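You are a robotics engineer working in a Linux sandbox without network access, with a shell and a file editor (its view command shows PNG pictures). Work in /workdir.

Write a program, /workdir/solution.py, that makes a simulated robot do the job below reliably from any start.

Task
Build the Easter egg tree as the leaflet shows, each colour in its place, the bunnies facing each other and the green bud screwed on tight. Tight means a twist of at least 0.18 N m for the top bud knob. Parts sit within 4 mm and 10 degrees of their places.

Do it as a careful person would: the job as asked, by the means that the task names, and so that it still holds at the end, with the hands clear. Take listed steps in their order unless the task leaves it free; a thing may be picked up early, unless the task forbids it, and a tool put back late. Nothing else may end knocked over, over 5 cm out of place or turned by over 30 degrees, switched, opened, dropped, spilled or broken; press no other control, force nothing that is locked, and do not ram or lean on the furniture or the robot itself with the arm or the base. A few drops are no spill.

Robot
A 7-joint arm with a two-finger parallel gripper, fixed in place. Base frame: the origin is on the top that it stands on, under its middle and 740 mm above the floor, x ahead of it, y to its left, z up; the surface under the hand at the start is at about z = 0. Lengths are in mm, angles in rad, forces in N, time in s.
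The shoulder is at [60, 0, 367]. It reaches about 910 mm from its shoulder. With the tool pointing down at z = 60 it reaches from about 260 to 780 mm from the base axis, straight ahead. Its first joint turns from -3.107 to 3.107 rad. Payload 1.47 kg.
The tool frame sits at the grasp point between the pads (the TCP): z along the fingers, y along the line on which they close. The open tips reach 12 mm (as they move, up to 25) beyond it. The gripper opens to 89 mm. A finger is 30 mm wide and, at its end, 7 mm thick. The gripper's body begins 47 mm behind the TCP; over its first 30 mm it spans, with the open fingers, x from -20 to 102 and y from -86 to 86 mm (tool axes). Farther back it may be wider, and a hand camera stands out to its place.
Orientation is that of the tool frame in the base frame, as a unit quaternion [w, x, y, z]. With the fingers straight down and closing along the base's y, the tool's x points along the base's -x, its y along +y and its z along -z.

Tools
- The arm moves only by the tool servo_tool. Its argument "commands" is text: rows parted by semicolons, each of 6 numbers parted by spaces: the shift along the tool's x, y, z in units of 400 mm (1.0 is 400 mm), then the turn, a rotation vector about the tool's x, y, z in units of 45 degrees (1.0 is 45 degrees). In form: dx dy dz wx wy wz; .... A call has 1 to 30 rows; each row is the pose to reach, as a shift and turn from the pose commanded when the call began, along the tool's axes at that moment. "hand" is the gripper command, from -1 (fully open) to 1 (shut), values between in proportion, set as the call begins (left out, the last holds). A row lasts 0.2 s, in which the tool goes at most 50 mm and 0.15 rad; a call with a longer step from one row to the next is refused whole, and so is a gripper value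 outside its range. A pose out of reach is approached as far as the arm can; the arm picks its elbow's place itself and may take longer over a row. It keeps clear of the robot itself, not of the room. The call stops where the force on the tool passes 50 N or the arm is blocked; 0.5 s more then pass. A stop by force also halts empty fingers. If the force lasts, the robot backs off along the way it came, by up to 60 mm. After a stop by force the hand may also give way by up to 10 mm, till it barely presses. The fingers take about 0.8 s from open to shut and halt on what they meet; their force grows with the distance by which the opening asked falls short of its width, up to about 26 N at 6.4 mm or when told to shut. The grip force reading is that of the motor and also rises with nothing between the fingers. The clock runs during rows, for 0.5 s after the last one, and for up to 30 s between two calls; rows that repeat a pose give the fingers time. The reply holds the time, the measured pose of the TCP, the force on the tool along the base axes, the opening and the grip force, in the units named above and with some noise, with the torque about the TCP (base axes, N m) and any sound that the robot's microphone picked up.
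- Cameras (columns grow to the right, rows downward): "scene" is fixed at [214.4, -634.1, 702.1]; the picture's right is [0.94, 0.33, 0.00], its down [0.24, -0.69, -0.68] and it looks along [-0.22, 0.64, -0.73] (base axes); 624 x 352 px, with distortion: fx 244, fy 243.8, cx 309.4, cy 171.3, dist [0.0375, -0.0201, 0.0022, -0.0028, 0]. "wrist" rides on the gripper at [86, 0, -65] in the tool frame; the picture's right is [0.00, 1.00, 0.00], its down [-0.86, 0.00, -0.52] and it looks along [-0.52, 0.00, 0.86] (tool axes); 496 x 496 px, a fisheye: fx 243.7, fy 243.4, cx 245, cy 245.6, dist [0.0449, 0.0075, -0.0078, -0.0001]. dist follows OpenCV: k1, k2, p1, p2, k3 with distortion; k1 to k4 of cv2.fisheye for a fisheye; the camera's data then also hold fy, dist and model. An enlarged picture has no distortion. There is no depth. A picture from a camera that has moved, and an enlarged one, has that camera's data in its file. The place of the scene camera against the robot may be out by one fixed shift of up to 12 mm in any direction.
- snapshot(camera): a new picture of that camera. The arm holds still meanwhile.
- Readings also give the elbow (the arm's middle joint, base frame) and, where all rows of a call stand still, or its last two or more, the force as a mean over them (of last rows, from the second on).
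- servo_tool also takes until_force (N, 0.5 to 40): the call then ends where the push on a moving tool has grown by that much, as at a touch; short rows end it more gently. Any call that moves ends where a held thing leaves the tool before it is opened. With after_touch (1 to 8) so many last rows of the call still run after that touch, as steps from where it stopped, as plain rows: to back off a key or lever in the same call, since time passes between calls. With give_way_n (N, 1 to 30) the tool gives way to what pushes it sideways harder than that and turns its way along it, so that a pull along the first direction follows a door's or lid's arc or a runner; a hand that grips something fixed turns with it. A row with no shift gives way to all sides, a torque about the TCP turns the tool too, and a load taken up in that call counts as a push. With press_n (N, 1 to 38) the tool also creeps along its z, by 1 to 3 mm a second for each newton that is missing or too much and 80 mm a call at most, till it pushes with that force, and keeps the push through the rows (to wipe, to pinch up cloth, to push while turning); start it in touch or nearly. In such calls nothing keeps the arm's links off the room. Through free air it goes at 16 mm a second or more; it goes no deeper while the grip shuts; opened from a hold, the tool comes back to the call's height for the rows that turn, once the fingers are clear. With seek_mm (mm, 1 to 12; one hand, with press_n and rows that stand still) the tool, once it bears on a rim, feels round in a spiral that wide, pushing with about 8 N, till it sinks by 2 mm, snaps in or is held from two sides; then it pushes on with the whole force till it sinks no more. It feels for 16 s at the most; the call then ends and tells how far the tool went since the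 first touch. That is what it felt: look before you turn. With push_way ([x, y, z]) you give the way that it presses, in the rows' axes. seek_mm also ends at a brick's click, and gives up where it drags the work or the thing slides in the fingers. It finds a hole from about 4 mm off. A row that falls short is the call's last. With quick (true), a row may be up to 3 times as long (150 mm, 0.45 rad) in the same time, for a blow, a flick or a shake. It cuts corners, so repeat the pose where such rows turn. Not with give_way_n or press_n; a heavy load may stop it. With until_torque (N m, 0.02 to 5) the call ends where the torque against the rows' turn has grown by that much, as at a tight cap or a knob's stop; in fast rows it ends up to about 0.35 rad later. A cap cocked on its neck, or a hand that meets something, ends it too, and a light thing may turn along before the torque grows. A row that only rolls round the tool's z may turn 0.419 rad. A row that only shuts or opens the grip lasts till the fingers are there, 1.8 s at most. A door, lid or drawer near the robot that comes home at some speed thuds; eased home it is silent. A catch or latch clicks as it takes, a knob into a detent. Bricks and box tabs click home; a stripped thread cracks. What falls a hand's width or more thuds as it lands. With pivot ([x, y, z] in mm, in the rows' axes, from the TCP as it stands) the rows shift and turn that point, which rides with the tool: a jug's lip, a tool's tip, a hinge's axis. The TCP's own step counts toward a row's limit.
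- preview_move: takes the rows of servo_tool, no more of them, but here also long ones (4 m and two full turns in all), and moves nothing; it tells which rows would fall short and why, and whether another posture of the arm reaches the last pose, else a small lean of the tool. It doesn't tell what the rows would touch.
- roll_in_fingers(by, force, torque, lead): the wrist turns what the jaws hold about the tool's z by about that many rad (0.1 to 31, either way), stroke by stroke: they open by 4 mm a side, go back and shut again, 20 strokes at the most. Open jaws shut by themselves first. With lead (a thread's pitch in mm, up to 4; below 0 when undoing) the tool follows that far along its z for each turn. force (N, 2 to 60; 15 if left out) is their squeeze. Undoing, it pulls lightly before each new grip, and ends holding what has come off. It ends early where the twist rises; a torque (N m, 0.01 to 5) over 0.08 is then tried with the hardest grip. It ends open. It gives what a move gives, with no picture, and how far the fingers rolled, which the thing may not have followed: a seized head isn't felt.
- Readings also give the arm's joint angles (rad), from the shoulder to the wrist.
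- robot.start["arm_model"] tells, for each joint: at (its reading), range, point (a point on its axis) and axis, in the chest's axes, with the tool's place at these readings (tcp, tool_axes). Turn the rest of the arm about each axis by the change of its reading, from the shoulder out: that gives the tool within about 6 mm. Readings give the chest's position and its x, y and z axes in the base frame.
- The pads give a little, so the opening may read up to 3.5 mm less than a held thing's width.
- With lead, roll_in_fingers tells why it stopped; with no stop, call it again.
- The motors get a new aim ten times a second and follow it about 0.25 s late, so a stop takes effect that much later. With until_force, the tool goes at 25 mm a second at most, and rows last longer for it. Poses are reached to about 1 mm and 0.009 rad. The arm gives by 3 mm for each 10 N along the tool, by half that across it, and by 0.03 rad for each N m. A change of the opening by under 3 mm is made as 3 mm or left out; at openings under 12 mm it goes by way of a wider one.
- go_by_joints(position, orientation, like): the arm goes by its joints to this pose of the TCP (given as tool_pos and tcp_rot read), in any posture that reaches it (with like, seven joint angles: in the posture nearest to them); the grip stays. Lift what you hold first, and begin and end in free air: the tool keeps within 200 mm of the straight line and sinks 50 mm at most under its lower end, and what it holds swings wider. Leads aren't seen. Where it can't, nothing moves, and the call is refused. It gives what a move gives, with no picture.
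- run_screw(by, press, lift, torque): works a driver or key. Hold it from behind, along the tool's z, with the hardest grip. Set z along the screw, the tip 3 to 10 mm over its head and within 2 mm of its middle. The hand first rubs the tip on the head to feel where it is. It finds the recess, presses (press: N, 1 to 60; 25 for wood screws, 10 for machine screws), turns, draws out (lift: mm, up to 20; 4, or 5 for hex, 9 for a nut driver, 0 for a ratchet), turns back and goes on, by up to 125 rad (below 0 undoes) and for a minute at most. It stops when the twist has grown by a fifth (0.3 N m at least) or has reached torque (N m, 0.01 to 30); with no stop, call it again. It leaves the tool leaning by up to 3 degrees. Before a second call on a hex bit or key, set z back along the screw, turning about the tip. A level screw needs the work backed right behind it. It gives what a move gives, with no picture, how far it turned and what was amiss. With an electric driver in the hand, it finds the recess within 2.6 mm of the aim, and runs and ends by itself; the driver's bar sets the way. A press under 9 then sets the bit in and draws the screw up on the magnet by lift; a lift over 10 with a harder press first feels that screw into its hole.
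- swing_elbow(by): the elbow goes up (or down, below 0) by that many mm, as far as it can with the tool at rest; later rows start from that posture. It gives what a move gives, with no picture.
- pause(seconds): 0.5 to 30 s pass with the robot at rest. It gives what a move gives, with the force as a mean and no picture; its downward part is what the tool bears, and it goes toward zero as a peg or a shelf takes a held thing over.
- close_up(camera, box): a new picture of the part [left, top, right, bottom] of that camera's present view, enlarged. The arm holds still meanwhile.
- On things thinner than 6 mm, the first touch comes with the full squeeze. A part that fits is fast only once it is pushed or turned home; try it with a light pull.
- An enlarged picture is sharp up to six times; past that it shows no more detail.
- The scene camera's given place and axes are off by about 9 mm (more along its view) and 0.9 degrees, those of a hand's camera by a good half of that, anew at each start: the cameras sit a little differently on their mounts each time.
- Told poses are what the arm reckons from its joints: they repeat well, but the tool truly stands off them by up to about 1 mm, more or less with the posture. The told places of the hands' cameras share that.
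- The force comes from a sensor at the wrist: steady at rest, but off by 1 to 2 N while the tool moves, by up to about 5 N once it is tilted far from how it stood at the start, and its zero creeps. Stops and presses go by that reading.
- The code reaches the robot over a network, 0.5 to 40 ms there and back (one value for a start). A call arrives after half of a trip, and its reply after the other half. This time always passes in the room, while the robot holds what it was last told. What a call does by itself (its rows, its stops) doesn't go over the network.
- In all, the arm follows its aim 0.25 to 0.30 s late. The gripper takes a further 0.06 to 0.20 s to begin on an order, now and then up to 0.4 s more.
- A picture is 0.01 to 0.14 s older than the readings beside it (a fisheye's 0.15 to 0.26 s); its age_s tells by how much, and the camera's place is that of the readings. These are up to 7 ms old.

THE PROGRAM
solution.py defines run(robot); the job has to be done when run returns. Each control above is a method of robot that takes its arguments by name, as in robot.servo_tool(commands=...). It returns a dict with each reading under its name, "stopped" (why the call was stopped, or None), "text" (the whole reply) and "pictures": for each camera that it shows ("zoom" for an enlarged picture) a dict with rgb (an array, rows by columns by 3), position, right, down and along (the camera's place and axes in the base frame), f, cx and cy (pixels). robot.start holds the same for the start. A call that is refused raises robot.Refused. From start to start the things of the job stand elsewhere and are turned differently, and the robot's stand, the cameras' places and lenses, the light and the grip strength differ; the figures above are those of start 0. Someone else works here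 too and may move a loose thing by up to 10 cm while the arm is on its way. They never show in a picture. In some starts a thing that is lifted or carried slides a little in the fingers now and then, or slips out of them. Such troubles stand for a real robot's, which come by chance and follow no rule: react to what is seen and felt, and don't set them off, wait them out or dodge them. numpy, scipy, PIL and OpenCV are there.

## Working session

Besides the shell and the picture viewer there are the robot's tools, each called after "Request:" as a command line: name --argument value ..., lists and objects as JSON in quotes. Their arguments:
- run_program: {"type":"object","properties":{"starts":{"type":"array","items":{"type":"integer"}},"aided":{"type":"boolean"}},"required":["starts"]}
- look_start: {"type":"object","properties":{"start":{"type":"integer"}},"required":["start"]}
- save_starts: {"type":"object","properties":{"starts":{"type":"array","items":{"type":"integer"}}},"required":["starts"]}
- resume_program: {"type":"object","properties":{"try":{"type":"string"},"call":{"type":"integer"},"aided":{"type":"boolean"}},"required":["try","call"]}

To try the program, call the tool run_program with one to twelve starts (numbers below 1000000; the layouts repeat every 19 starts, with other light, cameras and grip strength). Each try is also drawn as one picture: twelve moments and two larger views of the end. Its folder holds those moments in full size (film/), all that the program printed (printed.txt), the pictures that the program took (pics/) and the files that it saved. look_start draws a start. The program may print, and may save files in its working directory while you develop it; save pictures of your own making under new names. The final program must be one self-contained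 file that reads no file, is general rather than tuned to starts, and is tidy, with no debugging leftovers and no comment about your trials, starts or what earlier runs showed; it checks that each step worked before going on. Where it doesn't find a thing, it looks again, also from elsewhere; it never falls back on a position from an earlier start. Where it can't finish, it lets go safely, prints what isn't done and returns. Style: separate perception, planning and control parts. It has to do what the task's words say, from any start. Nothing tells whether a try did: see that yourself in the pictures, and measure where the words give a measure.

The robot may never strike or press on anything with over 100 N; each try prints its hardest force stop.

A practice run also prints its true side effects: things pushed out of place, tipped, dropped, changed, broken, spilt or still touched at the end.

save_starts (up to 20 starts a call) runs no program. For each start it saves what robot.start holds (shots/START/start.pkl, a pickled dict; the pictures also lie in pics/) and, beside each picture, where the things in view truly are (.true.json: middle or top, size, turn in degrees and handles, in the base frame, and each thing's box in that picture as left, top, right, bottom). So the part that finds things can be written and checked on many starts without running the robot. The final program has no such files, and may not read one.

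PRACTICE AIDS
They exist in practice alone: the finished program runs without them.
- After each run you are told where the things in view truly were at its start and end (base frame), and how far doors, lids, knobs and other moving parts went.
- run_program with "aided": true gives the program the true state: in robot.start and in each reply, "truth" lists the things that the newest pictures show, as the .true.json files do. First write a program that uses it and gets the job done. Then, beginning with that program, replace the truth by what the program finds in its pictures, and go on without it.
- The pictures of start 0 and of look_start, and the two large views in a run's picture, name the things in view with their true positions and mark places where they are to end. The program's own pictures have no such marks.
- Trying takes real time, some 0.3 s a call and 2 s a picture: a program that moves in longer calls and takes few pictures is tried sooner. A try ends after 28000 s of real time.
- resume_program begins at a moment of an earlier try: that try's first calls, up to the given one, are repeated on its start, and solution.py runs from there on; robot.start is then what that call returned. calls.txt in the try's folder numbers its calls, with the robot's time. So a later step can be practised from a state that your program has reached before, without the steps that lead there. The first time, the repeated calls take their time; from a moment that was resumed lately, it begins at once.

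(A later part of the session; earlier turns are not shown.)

```bash
cd /workdir; sed -n 330,630p src/d_planning.py
```

```text
        yield [goal]
    for height, radii, lift in itertools.product(
            (110, 170, 240, 300, 360, 420), ((240, 650), (330, 450), (340, 350), (430, 450)), (1e3, 40)):
        up, down = ([end, raised(end, min(height, end[2] + lift)), raised(end, height, radii)] for end in (start, goal))
        legs = [(a, b) for a, b in itertools.pairwise(up + down[::-1]) if abs(b - a).max() > 0.01]
        if all(is_clear(*leg) for leg in legs):
            yield [b for _, b in legs]
    for plenty in (18, 12, 7):
        places = explore(start, goal, functools.partial(is_clear, plenty=plenty))
        if places:
            yield places


def hubs(polar):
    """Polar places high above the table, those near this one first."""
    azimuth, radius, _, spin, tilt, _ = polar
    near = [(azimuth, np.clip(radius, 345, 400), 380, spin, np.clip(tilt, -10, 31), 0),
            (azimuth, 400, 340, np.clip(spin, -120, 120), 0, 0), (azimuth, 450, 330, spin, tilt, 0)]
    inward = [(share * azimuth, reach, 380, spin / 2, tilt / 2, 0) for share in (0.7, 0.4, 0.1) for reach in (400, 330)]
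    return np.array(near + inward)


def unwinding_ways(space, joints, gap, load=None):
    """Chains of postures in free air from a wound-up posture to a plain one, the roomiest first."""
    azimuth, _, _, spin, _, _ = to_polar(tool_at(joints))
    found = []
    for share, radius, height, fold in itertools.product((1, 0.6, 0.2), (345, 420), (380, 450), (0, 0.3, -0.3)):
        plain = likely_posture(from_polar((share * azimuth, radius, height, np.clip(spin, -120, 120), 0, 0)))
        chain = np.linspace(joints, plain, 21)
        chain[:, 3] += fold * np.sin(np.linspace(0, np.pi, 21))
        room = min(space.clearance(tool_at(posture), gap, load, posture) for posture in chain[2:])
        if room > 10:
            found.append((min(room, 40) + share - abs(fold), chain[4::4]))
    return [chain for _, chain in sorted(found, key=lambda way: -way[0])]


def viewpoint(target, distance, spin, tilt):
    """The pose of the tool from which the camera looks straight at the target; farther off where the arm is cramped."""
    tool = from_polar((heading(target - FIRST_AXIS), 0, 0, spin, tilt, 0))
    for extra in (0, 50, 100, 150):
        tool[:3, 3] = target - tool[:3, :3] @ apply(CAMERA_MOUNT, (0, 0, distance + extra))
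        joints = likely_posture(tool)
        if joints is not None and joints[3] < 2.97 and swivel(joints) < 50:
            break
    return tool


# ---- Grasps -------------------------------------------------------------------------------------

HOVER = 65.0  # how far from a part the hand stops to look at it
SEATING_TILTS = (-25, -12, 0, 12, 25, 35, 45, 55, 63, 72)  # further down, the camera would only graze the part's place
TABLE_TILTS = (-45, -40, -35, *SEATING_TILTS)
TABLE_GAP = 1.8  # how near the fingers may come to the table
LEANS = (0, 15, -15)  # a part that is set down leaning by so much rocks upright by itself


@dataclass(eq=False)
class Hold:
    """A place to hold a part."""

    point: tuple
    width: float
    floor: float  # how low on the part the fingers may come as it is seated
    turn: float = 0.0  # of the closing line from the part's y
    cost: float = 0.0
    pad_x: float = 0.0  # where across the pads it is best held
    pad_depth: float = 12.0  # and how far back from the fingertips
    overhang: float = 0.0  # how much wider the hand has to open to pass the rest of the part
    least_slant: float = 0.0  # of the tool to the part's axis


def holds(kind):
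    if kind in EGGS.values():
        return [Hold((0, 0, 16.5), 32.2, 2.5)]
    if kind is TULIP:
        return [Hold((0, 0, 23.7), 32, SOCKET_DEPTH + 2.5)]
    if kind is BUD:
        return [Hold((0, 0, 27), 31.2, 3, pad_depth=19)]
    if kind is SHORT_SLEEVE:
        return [Hold((0, 0, 15), 28, 2)]
    if kind is LONG_SLEEVE:
        return [Hold((0, 0, 30), 28, 3), Hold((0, 0, 38), 28, 3, cost=0.4, pad_x=-6)]
    if kind in (WHITE_BUNNY, BROWN_BUNNY):
        tail_and_belly = [Hold((-4.1, y, 22.5), 43, SOCKET_DEPTH + 2, turn=90, cost=6, overhang=14, least_slant=50)
                          for y in (-2.5, 2.5)]
        return [Hold((3, 0, 36), 14, SOCKET_DEPTH + 3), Hold((15, 0, 42.5), 14, SOCKET_DEPTH + 3, cost=4), *tail_and_belly]
    length = np.ptp(kind.points[:, 0])
    return [Hold((x, 0, 7.5), 28, 1.8, cost=abs(x) / 40) for x in (0, 25, 40, 55, 70, 85) if x < length / 2 - 20]


def pad_point(hold, rooms):
    """Where on the pad the hold goes: well inside it, with the fingers off the ground. rooms: (tilt, height) pairs."""
    tip = fingertip(hold.width)
    options = sorted(itertools.product((0, -3, 3, -6, 6, -9, 9, -11, 11), (19, 15, 12, 10, 8, 6.5, 5, 4)),
                     key=lambda option: (option[0] - hold.pad_x) ** 2 / 2 + (hold.pad_depth - option[1]) ** 2)
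    for x, depth in options:
        slopes = [(np.sin(np.radians(tilt)), np.cos(np.radians(tilt)), room) for tilt, room in rooms]
        if all((depth - 2) * cos + 13.5 * abs(sin) + x * sin + 2 <= room for sin, cos, room in slopes):
            return x, tip - depth
    return None


@dataclass(eq=False)
class Transfer:
    """A way to move a part: the tool's pose in the part's frame, the poses of the part, and the way in and out."""

    cost: float
    part: Thing
    hold: Hold
    grasp: np.ndarray
    start: np.ndarray
    goal: np.ndarray
    way_out: np.ndarray
    opening: float


def same_poses(kind, frame):
    """The poses in which a part of that kind looks the same; a round part that lies keeps its y level."""
    period = kind.period or (15 if frame[2, 2] > 0.9 else 360)
    return [frame @ turn("z", angle) for angle in np.arange(0, 360, period)]


def waiting_poses(kind, spot, lean, seat=None):
    """Standing poses on a spot; with a seat, those that are turned to the arm about as the seat is."""
    angles = np.arange(0, 360, 15)
    if kind.period and seat is not None:
        angle = heading(seat[:2, 0]) - heading(seat[:3, 3] - FIRST_AXIS) + heading(spot - FIRST_AXIS)
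        angles = [angle + play + half_turn for play in (0, -25, 25) for half_turn in range(0, 360, kind.period)]
    return [pose(spot) @ turn("z", angle) @ kind.resting(turn("y", lean)) for angle in angles]


def lying_poses(space, part, spot):
    """The poses on a spot in which a part lies as it does now and from which it is easiest to stand up."""
    kind, found = part.kind, []
    for angle in range(0, 360, 45):
        goal = pose(spot) @ turn("z", angle) @ kind.resting(pose(rotation=part.pose[:3, :3]))
        costs = [transfer.cost for lean in LEANS
                 for transfer in transfers(space, Thing(kind, goal), waiting_poses(kind, spot, lean)[::2], 40, TABLE_TILTS)]
        found += [(min(costs), goal)] if costs else []
    return [goal for _, goal in sorted(found, key=lambda option: option[0])[:3]]


def resting_places(space, held, near, gap, opening):
    """Poses on the table in which the held part can be put down, the best first: standing, or else as it hangs."""
    found = []
    for spot, standing, angle in itertools.product(space.free_spots(held.kind, near), (True, False), range(0, 360, 30)):
        tool = pose(spot) @ turn("z", angle) @ (inv(held.pose) if standing else DOWN)
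        fingers = moved_balls(tool, finger_balls(round(gap)))[:, 2].min() - 2
        tool = shift(0, 0, -min(fingers, apply(tool @ held.pose, held.kind.points)[:, 2].min())) @ tool
        effort = space.effort([tool, shift(0, 0, 50) @ tool], opening) if tool[2, 2] < -0.15 else None
        if effort is not None:
            found.append((effort + 20 * (not standing), tool @ held.pose))
    return [goal for _, goal in sorted(found, key=lambda option: option[0])[:4]]


def tilt_of(tool):
    return np.degrees(np.arctan2(tool[2, 0], -tool[2, 2]))


def grasps(part, goal, tilts):
    """(cost, hold, grasp, fitting poses of the part) for taking a part and setting it at goal with the tool at a tilt."""
    kind, itself = part.kind, Obstacles([part])
    attitude = UPRIGHT if goal[2, 2] > 0.995 else kind.resting(pose(rotation=goal[:3, :3]))
    on_table = apply(goal, kind.points)[:, 2].min() < 5
    for hold, flip, tilt in itertools.product(holds(kind), (0,) if part.upright and not kind.period else (0, 180), tilts):
        head_on = shift(*hold.point) @ turn("z", hold.turn + flip) @ DOWN
        slant = wrap(tilt - tilt_of(attitude @ head_on))
        aim = head_on @ turn("y", slant)
        starts = [start for start in same_poses(kind, part.pose) if abs((start @ aim)[2, 1]) < 0.2]
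        if not starts or abs((attitude @ aim)[2, 1]) > 0.2 or abs(slant) < hold.least_slant:
            continue
        first = starts[0] @ aim
        pad = pad_point(hold, [(tilt_of(first), first[2, 3] - apply(part.pose, kind.points)[:, 2].min() - TABLE_GAP),
                               (tilt, (attitude @ aim)[2, 3] - (TABLE_GAP if on_table else hold.floor))])
        if pad is None or not -50 < tilt_of(first) < 80:
            continue
        grasp = aim @ shift(-pad[0], 0, -pad[1])
        if itself.distances(moved_balls(starts[0] @ grasp, HOUSING_BALLS)).min() >= 3:
            yield hold.cost + (tilt / 35) ** 2 + (fingertip(hold.width) - pad[1] < 6) * 0.5, hold, grasp, starts


def ways_down(space, goals, grasp, width, rise):
    """For each goal onto which a part can be lowered by rise: (cost, that goal)."""
    heights = np.linspace(0, rise, int(rise / 20) + 2)
    for goal in goals:
        effort = space.effort([shift(0, 0, height) @ goal @ grasp for height in heights], width + 8)
        if effort is not None:
            yield effort, goal


def ways_in(space, starts, grasp, width):
    """For each pose of the part that can be taken: (cost, that pose, the way out, the fingers' opening)."""
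    for start in starts:
        tool = start @ grasp
        overhung = space.base.distances(np.array([[*start[:2, 3], 86, 0]]))[0] < 45
        for extra, cost in ((13, 0), (7, 1.5)):
            way = unit(UP - tool[:3, 2] * (4 if overhung else 0.5))
            effort = space.effort([pose(way * d) @ tool for d in (0, 15, 35, HOVER)], width + extra)
            if effort is not None:
                yield effort + cost, start, way, width + extra
                break


def cheapest(options, count):
    return sorted(options, key=lambda option: option[0])[:count]


def transfers(space, part, goals, rise, tilts):
    """All ways to take a part and lower it by rise onto one of the goals, the best first."""
    found = []
    for cost, hold, grasp, starts in grasps(part, goals[0], tilts):
        width = hold.width + hold.overhang
        places = cheapest(ways_down(space, goals, grasp, width, rise), 3)
        picks = cheapest(ways_in(space, starts, grasp, width), 3) if places else []
        found += [Transfer(cost + pick[0] + place[0], part, hold, grasp, pick[1], place[1], *pick[2:])
                  for pick in picks for place in places]
    return sorted(found, key=lambda transfer: transfer.cost)


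def step_transfers(space, part, step, seat):
    """All ways to take a part to the seat of a step, the best first."""
    return transfers(space, part, same_poses(step.kind, seat), step.depth + 30, (0,) if step.kind is BUD else SEATING_TILTS)


def seatings(space, step, seat):
    """The three easiest ways to lower a part onto its seat, wherever it was taken: (cost, the tool's pose, its opening)."""
    found, goals = [], same_poses(step.kind, seat)[::1 if step.kind.period else 2]
    for cost, hold, grasp, _ in cheapest(grasps(Thing(step.kind, UPRIGHT), seat, SEATING_TILTS), None):
        if len(found) < 3 or cost < found[-1][0]:
            width = hold.width + hold.overhang
            ways = ways_down(space, goals, grasp, width, step.depth + 30)
            found = cheapest(found + [(cost + effort, goal @ grasp, width + 8) for effort, goal in ways], 3)
    return found


def relay_places(space, part, step, seat):
    """For the spots from which a part is easiest to take to its seat, the poses in which to stand it there."""
    kind, found = part.kind, []
    for spot in space.free_spots(kind, part.centre, 16):
        frames = waiting_poses(kind, spot, 0, seat)
        for group in [[frame] for frame in frames] if kind.period else [frames]:
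            onward = step_transfers(space, Thing(kind, group[0]), step, seat)[:6]
            if onward and (norm((spot - part.centre)[:2]) > 40 or kind.period and group[0][:3, 0] @ part.pose[:3, 0] < 0.9):
                found.append((np.mean([transfer.cost for transfer in onward]) + 6 - len(onward), group))
    return [group for _, group in cheapest(found, 6)]


# ---- The stand's place --------------------------------------------------------------------------

LOW_SEAT = 50.0  # seats below this height are the ones that may be out of reach
POST_GRASPS = [shift(*POST, POST_TOP - 12) @ turn("z", angle) @ DOWN for angle in (0, 180)]


def stand_sweep(start, goal):
    """The balls that the stand passes through on its way."""
    change = to_vector(inv(start) @ goal)
    return np.vstack([moved_balls(start @ from_vector(change * share), part_balls(STAND)) for share in (0.25, 0.5, 0.75, 1)])


def in_the_way(parts, balls):
    return [part for part in parts if Obstacles([part]).distances(balls).min() < 8]


def stand_strain(scene, steps, frame):
    """How hard it is to reach the low seats that are still empty, with the stand at frame."""
    things, strain = [scene.leaflet, Thing(STAND, frame)], 0
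    for step in steps:
        if step.seat[2, 3] < LOW_SEAT and step not in scene.built:
            costs = [cost for cost, _, _ in seatings(Space(things, scene.table), step, frame @ step.seat)]
            strain += np.mean((costs + [30] * 3)[:3]) + 100 * (not costs)
        things.append(Thing(step.kind, frame @ step.seat))
    return strain


def stand_move(scene, steps, worth):
    """(goal, grasp) for moving the stand to where the work is easier by more than worth; None if there is no such place."""
    if any(step.seat[2, 3] > LOW_SEAT for step in scene.built):
        return None
    start, space, options = scene.stand.pose, Space([scene.leaflet], scene.table), []
    seats = np.array([step.seat[:3, 3] for step in steps if step.seat[2, 3] < LOW_SEAT])
    for offset, angle in itertools.product([(0, 0), *circle(44, n=8), *circle(90, n=12)], (0, -12, 12, -25, 25)):
        goal = shift(*offset) @ start @ turn("z", angle)
        balls = stand_sweep(start, goal)
        efforts = [(space.effort([start @ grasp, goal @ grasp], 30), grasp) for grasp in POST_GRASPS]
        efforts = cheapest([option for option in efforts if option[0] is not None], 1)
        if efforts and min(space.room.distances(balls).min(), scene.table.margin(balls[:, :3]).min()) > 25:
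            cost = norm(offset) / 20 + abs(angle) / 20 + sum(3 + part.kind.radius / 8 for part in in_the_way(scene.loose, balls))
            crowding = (230 - norm((apply(goal, seats) - FIRST_AXIS)[:, :2], axis=1)).clip(0).max() / 4
            options.append((cost + crowding, cost, goal, efforts[0][1]))
    options = [(stand_strain(scene, steps, goal) + cost, goal, grasp) for _, cost, goal, grasp in cheapest(options, 10)]
    for strain, goal, grasp in cheapest(options, 1):
        if strain + worth < stand_strain(scene, steps, start):
            return goal, grasp
    return None
```

```bash
cd /workdir; cat src/e_control.py
```

```text
# ======================================================================================
# Control
# ======================================================================================


class Trouble(Exception):
    """A move or a check went otherwise than planned."""


class Arm:
    """Moves the hand and takes its pictures. tool is the hand's pose, in the frame that the pictures are told in."""

    ROWS_A_CALL = 20

    def __init__(self, robot):
        self.robot, self.camera = robot, Camera()
        self.offset = np.zeros(3)
        self.held, self.grip_gap, self.release_gap = None, 0.0, 0.0
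        self.read(robot.start)
        self.lens = self.wide_view().picture

    def read(self, reply):
        w, x, y, z = reply["tcp_rot"]
        self.told = np.array(reply["tool_pos"], float)
        self.tool = pose(self.told + self.offset, Rotation.from_quat([x, y, z, w]).as_matrix())
        self.joints = np.array(reply["joint angles"], float)
        self.gap, self.force, self.torque = reply["finger_gap"], np.array(reply["contact_force"]), np.array(reply["ft_torque"])
        return reply

    @property
    def polar(self):
        polar, winding = to_polar(self.tool), np.degrees(self.joints[6] + self.joints[4] * np.cos(self.joints[5]))
        polar[3] = wrap(polar[3] + winding) - winding
        return polar

    @property
    def load(self):
        return moved_balls(self.held.pose, part_balls(self.held.kind)) if self.held else None

    # ---- Pictures -------------------------------------------------------------------------------

    def note_view(self, picture):
        view = View(self.camera, picture, self.gap, self.held)
        self.tool, self.offset = view.tool, view.tool[:3, 3] - self.told
        return view

    def wide_view(self):
        return self.note_view(self.robot.snapshot(camera="wrist")["pictures"]["wrist"])

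    def enlarged_view(self, centre, half):
        size = np.array(self.lens["rgb"].shape[1::-1])
        centre = np.clip(centre, half + 1, size - half - 1)
        box = [int(value) for value in np.r_[centre - half, centre + half]]
        return self.note_view(self.robot.close_up(camera="wrist", box=box)["pictures"]["zoom"])

    def view_of(self, points, margin=6):
        """An enlarged view that takes in these points of the base frame."""
        local = apply(inv(self.tool @ self.camera.mount), points)
        pixels = project(self.lens, np.vstack([local + sign * margin * axis for sign in (-1, 1) for axis in np.eye(3)[:2]]))
        return self.enlarged_view((pixels.min(0) + pixels.max(0)) / 2, np.clip(np.ptp(pixels, axis=0).max() / 2, 42, 120))

    # ---- Moves ----------------------------------------------------------------------------------

    @staticmethod
    def rows(moves):
        vectors = np.array([to_vector(move) for move in moves])
        for last, this in itertools.pairwise(vectors[:, 3:]):
            if norm(this - last) > np.pi:  # past half a turn, the turn goes on the same way
                this -= 2 * np.pi * unit(this)
        return ";".join(" ".join(f"{value:.6f}" for value in row) for row in vectors / np.repeat([400, np.pi / 4], 3))

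    def command(self, name, **arguments):
        """Calls one of the robot's moving controls; returns why it was stopped, if it was."""
        try:
            reply = self.read(getattr(self.robot, name)(**arguments))
        except self.robot.Refused as refusal:
            raise Trouble(f"a move was refused: {refusal}") from refusal
        if self.held and (self.gap < self.grip_gap - 5 or "left the tool" in (reply["stopped"] or "")):
            lost, self.held = self.held, None
            raise Trouble(f"the {lost.kind.name} has slipped out of the hand")
        return reply["stopped"]

    def servo(self, moves, **options):
        """Runs moves that are given in the tool's frame."""
        return self.command("servo_tool", commands=self.rows(moves), **options)

    def follow(self, tools, **options):
        """Goes through poses in free air and comes to rest at the last."""
        for first in range(0, len(tools), self.ROWS_A_CALL):
            part = tools[first:first + self.ROWS_A_CALL]
            stopped = self.servo([inv(self.tool) @ tool for tool in part + part[-1:] * 2], **options)
            if stopped:
                raise Trouble(f"a move was stopped: {stopped}")
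            if norm(self.tool[:3, 3] - part[-1][:3, 3]) > 6:
                raise Trouble("a move fell short")

    def line_to(self, tool, step=12.0, **options):
        change = to_vector(inv(self.tool) @ tool)
        count = int(max(norm(change[:3]) / step, norm(change[3:]) / 0.06)) + 1
        self.follow([self.tool @ from_vector(change * (i + 1) / count) for i in range(count)], **options)

    def settle_at(self, tool):
        """Goes the short way to a pose. The arm ignores tiny steps, so each correction is a small hop."""
        self.line_to(tool, 6)
        for _ in range(3):
            miss = to_vector(inv(tool) @ self.tool)
            if norm(self.tool[:2, 3] - tool[:2, 3]) > 0.25 or np.degrees(norm(miss[3:])) > 0.3:
                self.follow([shift(0, 0, 2.5) @ tool, tool])

    def raise_elbow(self):
        """The elbow drifts as the arm moves; this brings it back to where the planner expects it."""
        plain = likely_posture(self.tool)
        drop = 0 if plain is None else skeleton(plain)[1][2] - skeleton(self.joints)[1][2]
        if drop > 20:
            self.command("swing_elbow", by=float(min(drop, 400)))

    def can_follow(self, places, then=()):
        """Whether the arm can go through these polar places and then through those poses."""
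        tools = [tool for a, b in itertools.pairwise([self.polar, *places]) for tool in polar_line(a, b, 160, 40)]
        try:
            reply = self.robot.preview_move(commands=self.rows([inv(self.tool) @ tool for tool in [*tools, *then]]))
        except self.robot.Refused:
            return False
        return "would fall short" not in reply

    def sweep(self, places, space=None, then=()):
        """Goes through polar places; returns whether it got there, in a posture from which the poses of then are safe."""
        legs = [polar_line(a, b, 32, 7) for a, b in itertools.pairwise([self.polar, *places])]
        tools = [tool for leg in legs for tool in leg + leg[-1:]]
        while tools:
            part = tools[:self.ROWS_A_CALL]
            count = space.free_run(self.joints, part) if space else len(part)
            if count < len(part):  # stop early, so that the elbow can be put right first
                count -= count // 3
            if not count:
                return False
            self.follow(tools[:count])
            self.raise_elbow()
            del tools[:count]
        ahead = [tool for last in then for tool in polar_line(self.polar, to_polar(last), 15, 7)]
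        return not space or space.free_run(self.joints, ahead) == len(ahead)

    def try_sweep(self, places):
        """Goes through polar places, without regard to the room, if they are in reach; returns whether it did."""
        return self.can_follow(places) and self.sweep(places)

    def take_route(self, space, goal, then=()):
        """Goes to a polar place on a free route; returns whether it got there."""
        options = itertools.islice(routes(space, self.polar, goal, self.gap, self.load), 6)
        places = next((places for places in options if self.can_follow(places, then)), None)
        return places is not None and self.sweep(places, space, then)

    def unwind(self, space):
        """Rises into free air and, if the arm has wound itself up, takes it by its joints to a plain posture."""
        if not any(self.take_route(space, hub) for hub in hubs(self.polar)) and self.tool[2, 3] < 280:
            return
        for attempt in range(4):
            if abs(self.joints[[2, 4]]).max() < 1.3:
                return
            with contextlib.suppress(Trouble):
                for chain in unwinding_ways(space, self.joints, self.gap, self.load)[attempt:attempt + 1]:
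                    for joints in chain:
                        tool = tool_at(joints)
                        x, y, z, w = Rotation.from_matrix(tool[:3, :3]).as_quat()
                        self.command("go_by_joints", position=tool[:3, 3].tolist(), orientation=[w, x, y, z], like=joints.tolist())

    def try_travel(self, space, tool, then=()):
        """Goes to a pose on a free route, if need be unwinding the wrist on the way; returns whether it did."""
        if abs(self.joints[4]) < 2.3 and self.take_route(space, to_polar(tool), then):
            return True
        self.unwind(space)
        return self.take_route(space, to_polar(tool), then)

    def travel(self, space, tool, then=()):
        if not self.try_travel(space, tool, then):
            raise Trouble("there is no free route")

    def feel(self, way, steps, force, **options):
        """Goes along a way of the base frame in these steps till something resists; returns whether it did."""
        along = self.tool[:3, :3].T @ way
        for first in range(0, len(steps), 28):
            distances = np.cumsum(steps[first:first + 28])
            if self.servo([pose(along * distance) for distance in distances], until_force=force, **options):
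                return True
        return False

    def twist(self):
        """Grips hard, turns on a little about the tool's axis and opens again; returns the torque that held against it."""
        gap, readings = self.gap, []
        for _ in range(3):
            self.servo([UPRIGHT] * 2)
            readings.append(self.torque @ self.tool[:3, 2])
        self.set_gap(0)
        for _ in range(8):
            self.servo([turn("z", 1.5)])
            readings.append(self.torque @ self.tool[:3, 2])
        self.set_gap(gap)
        return np.mean(readings[:3]) - np.mean(readings[-5:])

    @contextlib.contextmanager
    def way_back(self):
        """If what follows goes wrong, the hand comes straight back to where it is now."""
        tool, gap = self.tool, self.gap
        try:
            yield
        except Trouble:
            if not self.held:
                self.set_gap(max(gap, self.gap))
            self.line_to(tool, 5)
            raise

    def set_gap(self, gap):
        self.servo([UPRIGHT] * 3, hand=float(np.clip(1 - 2 * gap / WIDEST_GAP, -1, 1)))
```

```bash
cd /workdir; cat src/f_job.py
```

```text
# ======================================================================================
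# The job
# ======================================================================================

SURVEY_RINGS = ((350, 400, 90, 31), (420, 330, -90, 31), (380, 330, 0, 10), (350, 380, 120, 50))  # radius, height, spin, tilt
STAND_TOUR = ((0, 31, 45), (80, 58, 30), (90, 5, 15), (0, 0, 15), (-90, 5, 15), (-80, 58, 15))  # spin, tilt and gap
PECKS = [*circle(0.9, n=6), *circle(1.8, n=10)]


def require(condition, complaint):
    if not condition:
        raise Trouble(complaint)


class Job:
    """Looks, takes each part, seats it and checks it, in the order of the leaflet."""

    SETBACKS_IN_A_ROW, SETBACKS_IN_ALL = 8, 30

    def __init__(self, robot):
        self.arm, self.scene, self.steps = Arm(robot), Scene(), leaflet_steps()
        self.setbacks, self.chance = 0, np.random.default_rng(0)
        self.doubtful, self.bud_is_tight, self.reserved = [], False, None

    def space(self, without=None):
        return Space(self.scene.things(without), self.scene.table, self.reserved)

    def missing(self):
        return [step for step in self.steps if step not in self.scene.built]

    # ---- Looking round --------------------------------------------------------------------------

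    def survey(self, radius, height, spin, tilt):
        """Views of the whole workplace, from a ring high above it."""
        arm, views = self.arm, []
        azimuth, reach, _, *attitude = arm.polar
        if not self.scene.stand:
            arm.try_sweep([np.r_[azimuth, reach, height, attitude], np.r_[azimuth, radius, height, attitude]])
        if not arm.held:
            arm.set_gap(WIDEST_GAP)
        stops = [(-105, -90)] * (spin > 0) + [(azimuth, spin) for azimuth in np.linspace(-116, 100, 10)]
        for azimuth, spin in stops[::-1 if azimuth > 0 else 1]:
            place = np.array([azimuth, radius, height, spin, tilt, 0])
            if arm.try_travel(self.space(), from_polar(place)) if self.scene.stand else arm.try_sweep([place]):
                views += [arm.wide_view(), arm.enlarged_view((160, 215), 90), arm.enlarged_view((330, 215), 90)]
        require(views, "there is no place to look from")
        return views

    def tour(self, points):
        """Goes round the stand; at each stop, gives a wide view and one of these points of the stand's frame."""
        arm, frame = self.arm, self.scene.stand.pose
        for spin, tilt, gap in STAND_TOUR:
            if arm.try_travel(self.space(), viewpoint(apply(frame, (0, 0, 70)), 340, spin, tilt)):
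                arm.set_gap(gap)
                yield [arm.wide_view(), arm.view_of(apply(frame, points))]

    def calibrate(self):
        arm, stand_views, finger_views = self.arm, [], []
        for views in self.tour(STAND.points):
            stand_views += views
            if arm.polar[4] > 20:
                tips = [(x, side * (arm.gap / 2 + 7), 8) for x in (-15, 15) for side in (-1, 1)]
                finger_views.append(arm.view_of(apply(arm.tool, tips)))
        require(len(stand_views) >= 6 and self.scene.calibrate(stand_views, finger_views), "the camera could not be calibrated")
        arm.camera.calibrated = True

    def look_closer(self, centre, radius):
        """Views of a patch of the table from nearby, on several sides."""
        for spin, tilt in ((0, 25), (85, 5), (-85, 5)):
            if self.arm.try_travel(self.space(), viewpoint(centre, 220 + radius, spin, tilt)):
                yield self.arm.view_of(np.c_[circle(radius + 15, n=8), np.zeros(8)] + centre)

    def look_round(self):
        """Finds the stand, what is built on it and the parts that are still needed."""
        arm, scene, held = self.arm, self.scene, self.arm.held
        views = self.survey(*SURVEY_RINGS[0])
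        if self.setbacks > 1 and scene.stand:
            views += self.survey(*SURVEY_RINGS[1 + self.setbacks % 3])
        wood = wood_colour([view.image for view in views if not view.wide])
        if wood is not None and not arm.camera.calibrated:
            arm.camera.wood = wood
        require(scene.find_fixtures(views), "the stand or the leaflet is not to be seen")
        if not arm.camera.calibrated:
            self.calibrate()
        self.doubtful = scene.doubts(views)
        kinds = [step.kind for step in self.missing() + self.doubtful]
        if held:
            kinds.remove(held.kind)
        closer = [view for site in scene.find_loose(views, kinds) for view in self.look_closer(*site)]
        if closer:
            scene.find_loose(views + closer, kinds)
        for step in self.doubtful:
            at_large = [part.kind for part in scene.loose + [held] * bool(held)].count(step.kind)
            if at_large > [other.kind for other in self.missing()].count(step.kind):
                del scene.built[step]

    def close_views(self, kind, frame):
        """Views of a part that is near the hand; of a branch, the middle is enlarged."""
        if kind in BRANCHES:
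            return [self.arm.wide_view(), self.arm.view_of(apply(frame, kind.points.clip(-22, 22)))]
        return [self.arm.view_of(apply(frame, kind.points))]

    # ---- Taking and carrying --------------------------------------------------------------------

    def choose(self, options):
        """The cheapest of the transfers that the arm can really reach, or None; after setbacks, others get a turn."""
        if options:
            self.arm.unwind(self.space())
        for option in sorted(options, key=lambda option: option.cost + self.chance.uniform(0, 2 * self.setbacks))[:25]:
            ends = [to_polar(end @ option.grasp) for end in (option.start, option.goal)]
            if all(self.arm.can_follow([end + [0, 0, 100, 0, 0, 0], end]) for end in ends):
                return option
        return None

    def take(self, transfer):
        """Looks closely at the part, grips it and lifts it."""
        arm, scene, part, hold = self.arm, self.scene, transfer.part, transfer.hold
        name, part.pose = part.kind.name, transfer.start
        arm.set_gap(transfer.opening)
        grasp = part.pose @ transfer.grasp
        arm.travel(self.space(), pose(transfer.way_out * HOVER) @ grasp, then=[grasp])
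        views = [arm.wide_view(), arm.view_of(apply(part.pose, part.kind.points))]
        require(scene.locate(part, views, 6).support() > 0.5, f"the {name} is not where it was")
        require(self.setbacks or not scene.intruded(views[0], part.centre), f"something new lies near the {name}")
        grasp = part.pose @ transfer.grasp
        require(self.space(part).clearance(grasp, arm.gap) > 0.5, f"there is no room round the {name}")
        with arm.way_back():
            arm.settle_at(pose(transfer.way_out * HOVER * 0.8) @ grasp)
            arm.line_to(grasp, 5, until_force=4)
            views += self.close_views(part.kind, part.pose)
            require(scene.locate(part, views, 1).support(views[-1:]) > 0.5, f"the {name} has moved")
            in_hand = inv(arm.tool) @ part.pose
            arm.set_gap(hold.width - 8)
            require(abs(arm.gap - hold.width + 1.5) < 3.5, f"the {name} is not between the fingers")
        scene.loose.remove(part)
        arm.held = Thing(part.kind, shift(0, -apply(in_hand, hold.point)[1], 0) @ in_hand, True)
        arm.grip_gap, arm.release_gap = arm.gap, arm.gap + hold.overhang + 10
        arm.line_to(pose(transfer.way_out * HOVER * 0.6) @ arm.tool, 5)
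        self.check_grip(play=0.25)

    def check_grip(self, views=None, play=0.02):
        """Finds how the part sits in the hand."""
        arm, held = self.arm, self.arm.held
        views = views or self.close_views(held.kind, arm.tool @ held.pose)
        require(self.scene.track_held(held, views, play) > 0.4, f"the {held.kind.name} has shifted in the hand")

    def carry(self, goal, rise):
        """Brings the held part to a place that is rise above goal."""
        tool = goal @ inv(self.arm.held.pose)
        self.arm.travel(self.space(), shift(0, 0, rise) @ tool, then=[tool])

    def let_go(self, rise):
        """Opens the hand a little and lifts it clear."""
        self.arm.set_gap(self.arm.release_gap if self.arm.held else self.arm.gap)
        self.arm.held = None
        self.arm.line_to(shift(0, 0, rise) @ self.arm.tool, 8)

    def put_down(self, goal):
        """Sets the held part down on the table."""
        arm, held = self.arm, self.arm.held
        self.carry(goal, 40)
        with contextlib.suppress(Trouble):
            self.check_grip()
        require(self.setbacks > 2 or not self.scene.intruded(arm.wide_view(), goal[:3, 3]), "the spot is not free")
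        with arm.way_back():
            arm.line_to(shift(0, 0, 20) @ goal @ inv(held.pose), 6, until_force=4)
            require(arm.feel(-UP, [2.0] * 7 + [1.0] * 20, 2.5), "the table was not felt")
        if goal[2, 2] > 0.9:
            goal = shift(*goal[:2, 3]) @ turn("z", heading(goal[:2, 0]))
        self.scene.loose.append(Thing(held.kind, goal))
        self.let_go(50)

    def free_hand(self):
        """Puts down what is in the hand, if anything, on a roomy spot."""
        arm, held = self.arm, self.arm.held
        if held:
            goals = resting_places(self.space(), held, arm.tool[:3, 3], arm.gap, arm.release_gap)
            require(goals, f"there is no room for the {held.kind.name}")
            self.put_down(goals[max(self.setbacks - 1, 0) % len(goals)])

    # ---- Making way -----------------------------------------------------------------------------

    def set_aside(self, part, places):
        """Moves a part to the first of the places (lists of poses on the table) that it can; returns whether it did."""
        for goals in places:
            transfer = goals and self.choose(transfers(self.space(part), part, goals, 40, TABLE_TILTS))
            if transfer:
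                self.take(transfer)
                self.put_down(transfer.goal)
                return True
        return False

    def stand_aside(self, part):
        """Stands a part on a roomy spot; failing that, lays it where it is easy to stand up. Returns whether it did."""
        space = self.space(part)
        spots = space.free_spots(part.kind, part.centre)
        leans = (0,) if part.upright else LEANS
        return (self.set_aside(part, (waiting_poses(part.kind, spot, lean) for lean in leans for spot in spots))
                or not part.upright and self.set_aside(part, (lying_poses(space, part, spot) for spot in spots)))

    def clear_out(self, balls):
        """Moves the loose parts out of these balls; returns whether there were any."""
        parts, self.reserved = in_the_way(self.scene.loose, balls), balls
        try:
            for part in parts:
                require(self.stand_aside(part), f"the {part.kind.name} is in the way")
        finally:
            self.reserved = None
        return bool(parts)

    def make_way(self, step, parts):
        """Clears the way to a seat, or puts one of the parts where it is easier to take, or moves a neighbour away."""
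        scene, seat = self.scene, self.scene.seat(step)
        if not seatings(self.space(), step, seat):
            ways = seatings(Space(scene.fixtures(), scene.table), step, seat)
            return any(self.clear_out(arm_balls(tool, gap)) for _, tool, gap in ways)
        neighbours = [(norm(other.centre - part.centre) - other.kind.radius - part.kind.radius, other)
                      for part in parts for other in scene.loose if other not in parts]
        return (any(self.set_aside(part, relay_places(self.space(part), part, step, seat)) if part.upright
                    else self.stand_aside(part) for part in parts)
                or any(self.stand_aside(other) for distance, other in cheapest(neighbours, None) if distance < 90))

    def place_stand(self):
        """Where the stand is awkward to work at, takes it by its post and sets it down at a better place nearby."""
        arm, scene = self.arm, self.scene
        move = stand_move(scene, self.steps, max(7 - 3 * self.setbacks, 0))
        if not move:
            return
        goal, grasp = move
        self.clear_out(stand_sweep(scene.stand.pose, goal))
        arm.set_gap(30)
        arm.travel(self.space(), shift(0, 0, HOVER) @ scene.stand.pose @ grasp, then=[scene.stand.pose @ grasp])
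        self.check_stand()
        try:
            arm.line_to(scene.stand.pose @ grasp, 5, until_force=4)
            arm.set_gap(0)
            require(abs(arm.gap - POST_WIDTH) < 3, "the post is not between the fingers")
            arm.line_to(shift(0, 0, 9) @ arm.tool, 2)
            arm.line_to(shift(0, 0, 9) @ goal @ grasp, 4, until_force=8)
            arm.line_to(goal @ grasp, 2)
        finally:
            arm.set_gap(30)
            frame = arm.tool @ inv(grasp)
            scene.move_stand(shift(*frame[:2, 3], scene.stand.pose[2, 3]) @ turn("z", heading(frame[:2, 0])))
            self.let_go(HOVER)
        self.check_stand()

    def check_stand(self):
        """Finds the stand anew from above its post."""
        post = apply(self.scene.stand.pose, [(*POST, STAND_TOP), (*POST, STUD_TOP)])
        views = [self.arm.wide_view(), self.arm.view_of(post)]
        require(self.scene.track_stand(views, 4) > 0.5, "the stand is not where it should be")

    # ---- Seating --------------------------------------------------------------------------------

    def line_up(self, step, symmetry):
        """Looks closely at the held part and its place, and brings the one just over the other."""
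        arm, scene, held, views = self.arm, self.scene, self.arm.held, []

        def over(height, aside=0):
            return scene.seat(step) @ shift(0, 0, step.depth + height) @ symmetry @ inv(held.pose) @ shift(0, aside, 0)

        # A branch hides the post from the camera, so the post is looked at from both sides.
        for station in ((15, 45), (15, -45)) if held.kind in BRANCHES else ((30, 0), (9, 0)):
            if not station[1] or self.space().clearance(over(*station), arm.gap, arm.load) > 5:
                arm.line_to(over(*station), 8)
                mouth = apply(scene.seat(step), [(x, y, step.depth + z) for x, y in circle(18, n=6) for z in (-25, 0)])
                part = apply(arm.tool @ held.pose, held.kind.points.clip(-22, [22, 22, 80]))
                views += [arm.wide_view(), arm.view_of(np.r_[mouth, part])]
                self.check_grip(views[-2:])
                require(scene.track_stand(views, 2) > 0.4, "the stand is not where it was")
                require(not step.support or scene.track_branch(step.support, views) > 0.4, "the branch is not where it was")
                require(min(self.space().clearance(over(height), arm.gap) for height in np.arange(-step.depth, 10, 10)) > 0,
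                        f"the {held.kind.name} sits too badly in the hand")
        arm.line_to(over(9), 8)
        arm.settle_at(over(3))

    def insert(self, step):
        """Lowers the held part home by feel; where it meets a rim, it tries again a little to each side."""
        arm, seat = self.arm, self.scene.seat(step)
        up, aligned, pecks = seat[:3, 2], arm.tool, iter(PECKS)
        # A branch rocks on the post, so an egg is home only once its end is no higher than level.
        home = min(seat[2, 3], (self.scene.stand.pose @ step.seat)[2, 3]) + THREAD_LENGTH * (step.kind is BUD)
        last_rim = seat[2, 3] + step.depth if not step.on_post or step.kind is BUD else POST_TOP

        def level():
            return (arm.tool @ arm.held.pose)[2, 3]

        force = 3
        while force < 12:
            levels = [level()]
            while levels[-1] > home - 3:
                levels.append(levels[-1] - (4 if home + 9 < levels[-1] < last_rim - 6 else 1.2))
            arm.feel(-up, -np.diff(levels), force)
            if force == 7 and level() > home + 3:
                with contextlib.suppress(Trouble):
                    self.check_grip(play=0.5)
            if level() < home + (1.8 if force < 7 else 3):
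                return
            if level() < last_rim - 3.5 or force < 5:
                force += 2
            else:
                peck = next(pecks, None)
                require(peck is not None, f"the {step.kind.name} found no way in")
                lifted = pose(up * 2.5) @ arm.tool
                arm.follow([lifted, pose(up * (lifted[2, 3] - aligned[2, 3]) + [*peck, 0]) @ aligned])
        raise Trouble(f"the {step.kind.name} is stuck on its way home")

    def tighten(self, upright):
        """Screws the bud down from the pose upright of the hand, and measures how tight it is."""
        arm = self.arm
        arm.held, miss = None, to_vector(inv(upright) @ arm.tool)
        if norm(miss[:2]) > 1.2 or abs(miss[2]) > 4 or np.degrees(norm(miss[3:5])) > 2:
            arm.set_gap(arm.gap + 10)
            arm.settle_at(upright)
        for _ in range(4):
            if arm.command("roll_in_fingers", by=20, force=15, torque=TIGHT_TORQUE, lead=THREAD_LEAD):
                break
        twists = []
        while len(twists) < 3 and max(twists, default=0) < 1.4 * TIGHT_TORQUE:
            arm.command("roll_in_fingers", by=1.5, force=60, torque=2 * TIGHT_TORQUE)
            twists.append(arm.twist())
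        return max(twists) > 1.1 * TIGHT_TORQUE

    def seat(self, step, transfer):
        """Lines the held part up with its place, lowers it by feel, lets go of it and looks at it."""
        arm, scene = self.arm, self.scene
        symmetry = inv(scene.seat(step)) @ transfer.goal
        self.carry(transfer.goal, step.depth + 30)
        with arm.way_back():
            self.line_up(step, symmetry)
            with arm.way_back():
                self.insert(step)
        scene.built[step] = Thing(step.kind, scene.seat(step))
        if step.kind is BUD:
            self.bud_is_tight = self.tighten(scene.seat(step) @ shift(0, 0, THREAD_LENGTH) @ symmetry @ transfer.grasp)
        self.let_go(step.depth + 30 if step.on_post else 45)
        views = [arm.wide_view(), arm.view_of(apply(scene.seat(step), step.kind.points))]
        if step.support:
            scene.track_branch(step.support, views)
        require(scene.sits(step, views) is not False, f"the {step.kind.name} does not sit at its place")

    # ---- The whole ------------------------------------------------------------------------------

    def build(self, step):
        name, seat = step.kind.name, self.scene.seat(step)
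        for _ in range(5):
            parts = [part for part in self.scene.loose if part.kind is step.kind]
            require(parts, f"no {name} is to be seen")
            transfer = self.choose([option for part in parts for option in step_transfers(self.space(part), part, step, seat)])
            if transfer:
                self.take(transfer)
                self.seat(step, transfer)
                return
            require(self.make_way(step, parts), f"no {name} can be brought to its place")
        raise Trouble(f"there is no way to bring the {name} to its place")

    def inspect(self):
        """Looks at the finished tree from all round."""
        corners = [(x, y, z) for x in (-130, 130) for y in (-70, 110) for z in (0, 200)]
        views = [view for views in self.tour(corners) for view in views]
        require(views and self.scene.track_stand(views, 3) > 0.4, "the tree is not where it was")
        self.doubtful = self.scene.doubts(views)
        require(not self.doubtful, "not seen at their places: " + ", ".join(step.kind.name for step in self.doubtful))

    def work(self):
        with contextlib.suppress(Trouble):
            self.free_hand()
        self.look_round()
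        self.free_hand()
        self.place_stand()
        while self.missing():
            self.build(self.missing()[0])
            self.setbacks = 0
        self.inspect()

    def finish(self):
        """Leaves the hand empty and high above the table, and tells what is not done."""
        with contextlib.suppress(Trouble):
            self.free_hand()
            if self.scene.stand:
                self.arm.unwind(self.space())
        undone = [step.kind.name for step in self.steps if step in self.missing() + self.doubtful]
        undone += ["tightening the bud"] * (not self.bud_is_tight)
        print("Not done: " + ", ".join(undone) if undone else "The tree is built and the bud is tight.")

    def run(self):
        for _ in range(self.SETBACKS_IN_ALL):
            try:
                self.work()
                break
            except Trouble as trouble:
                print(f"Setback: {trouble}.")
                self.setbacks += 1
                if self.setbacks == self.SETBACKS_IN_A_ROW:
                    break
        self.finish()


def run(robot):
    Job(robot).run()
```

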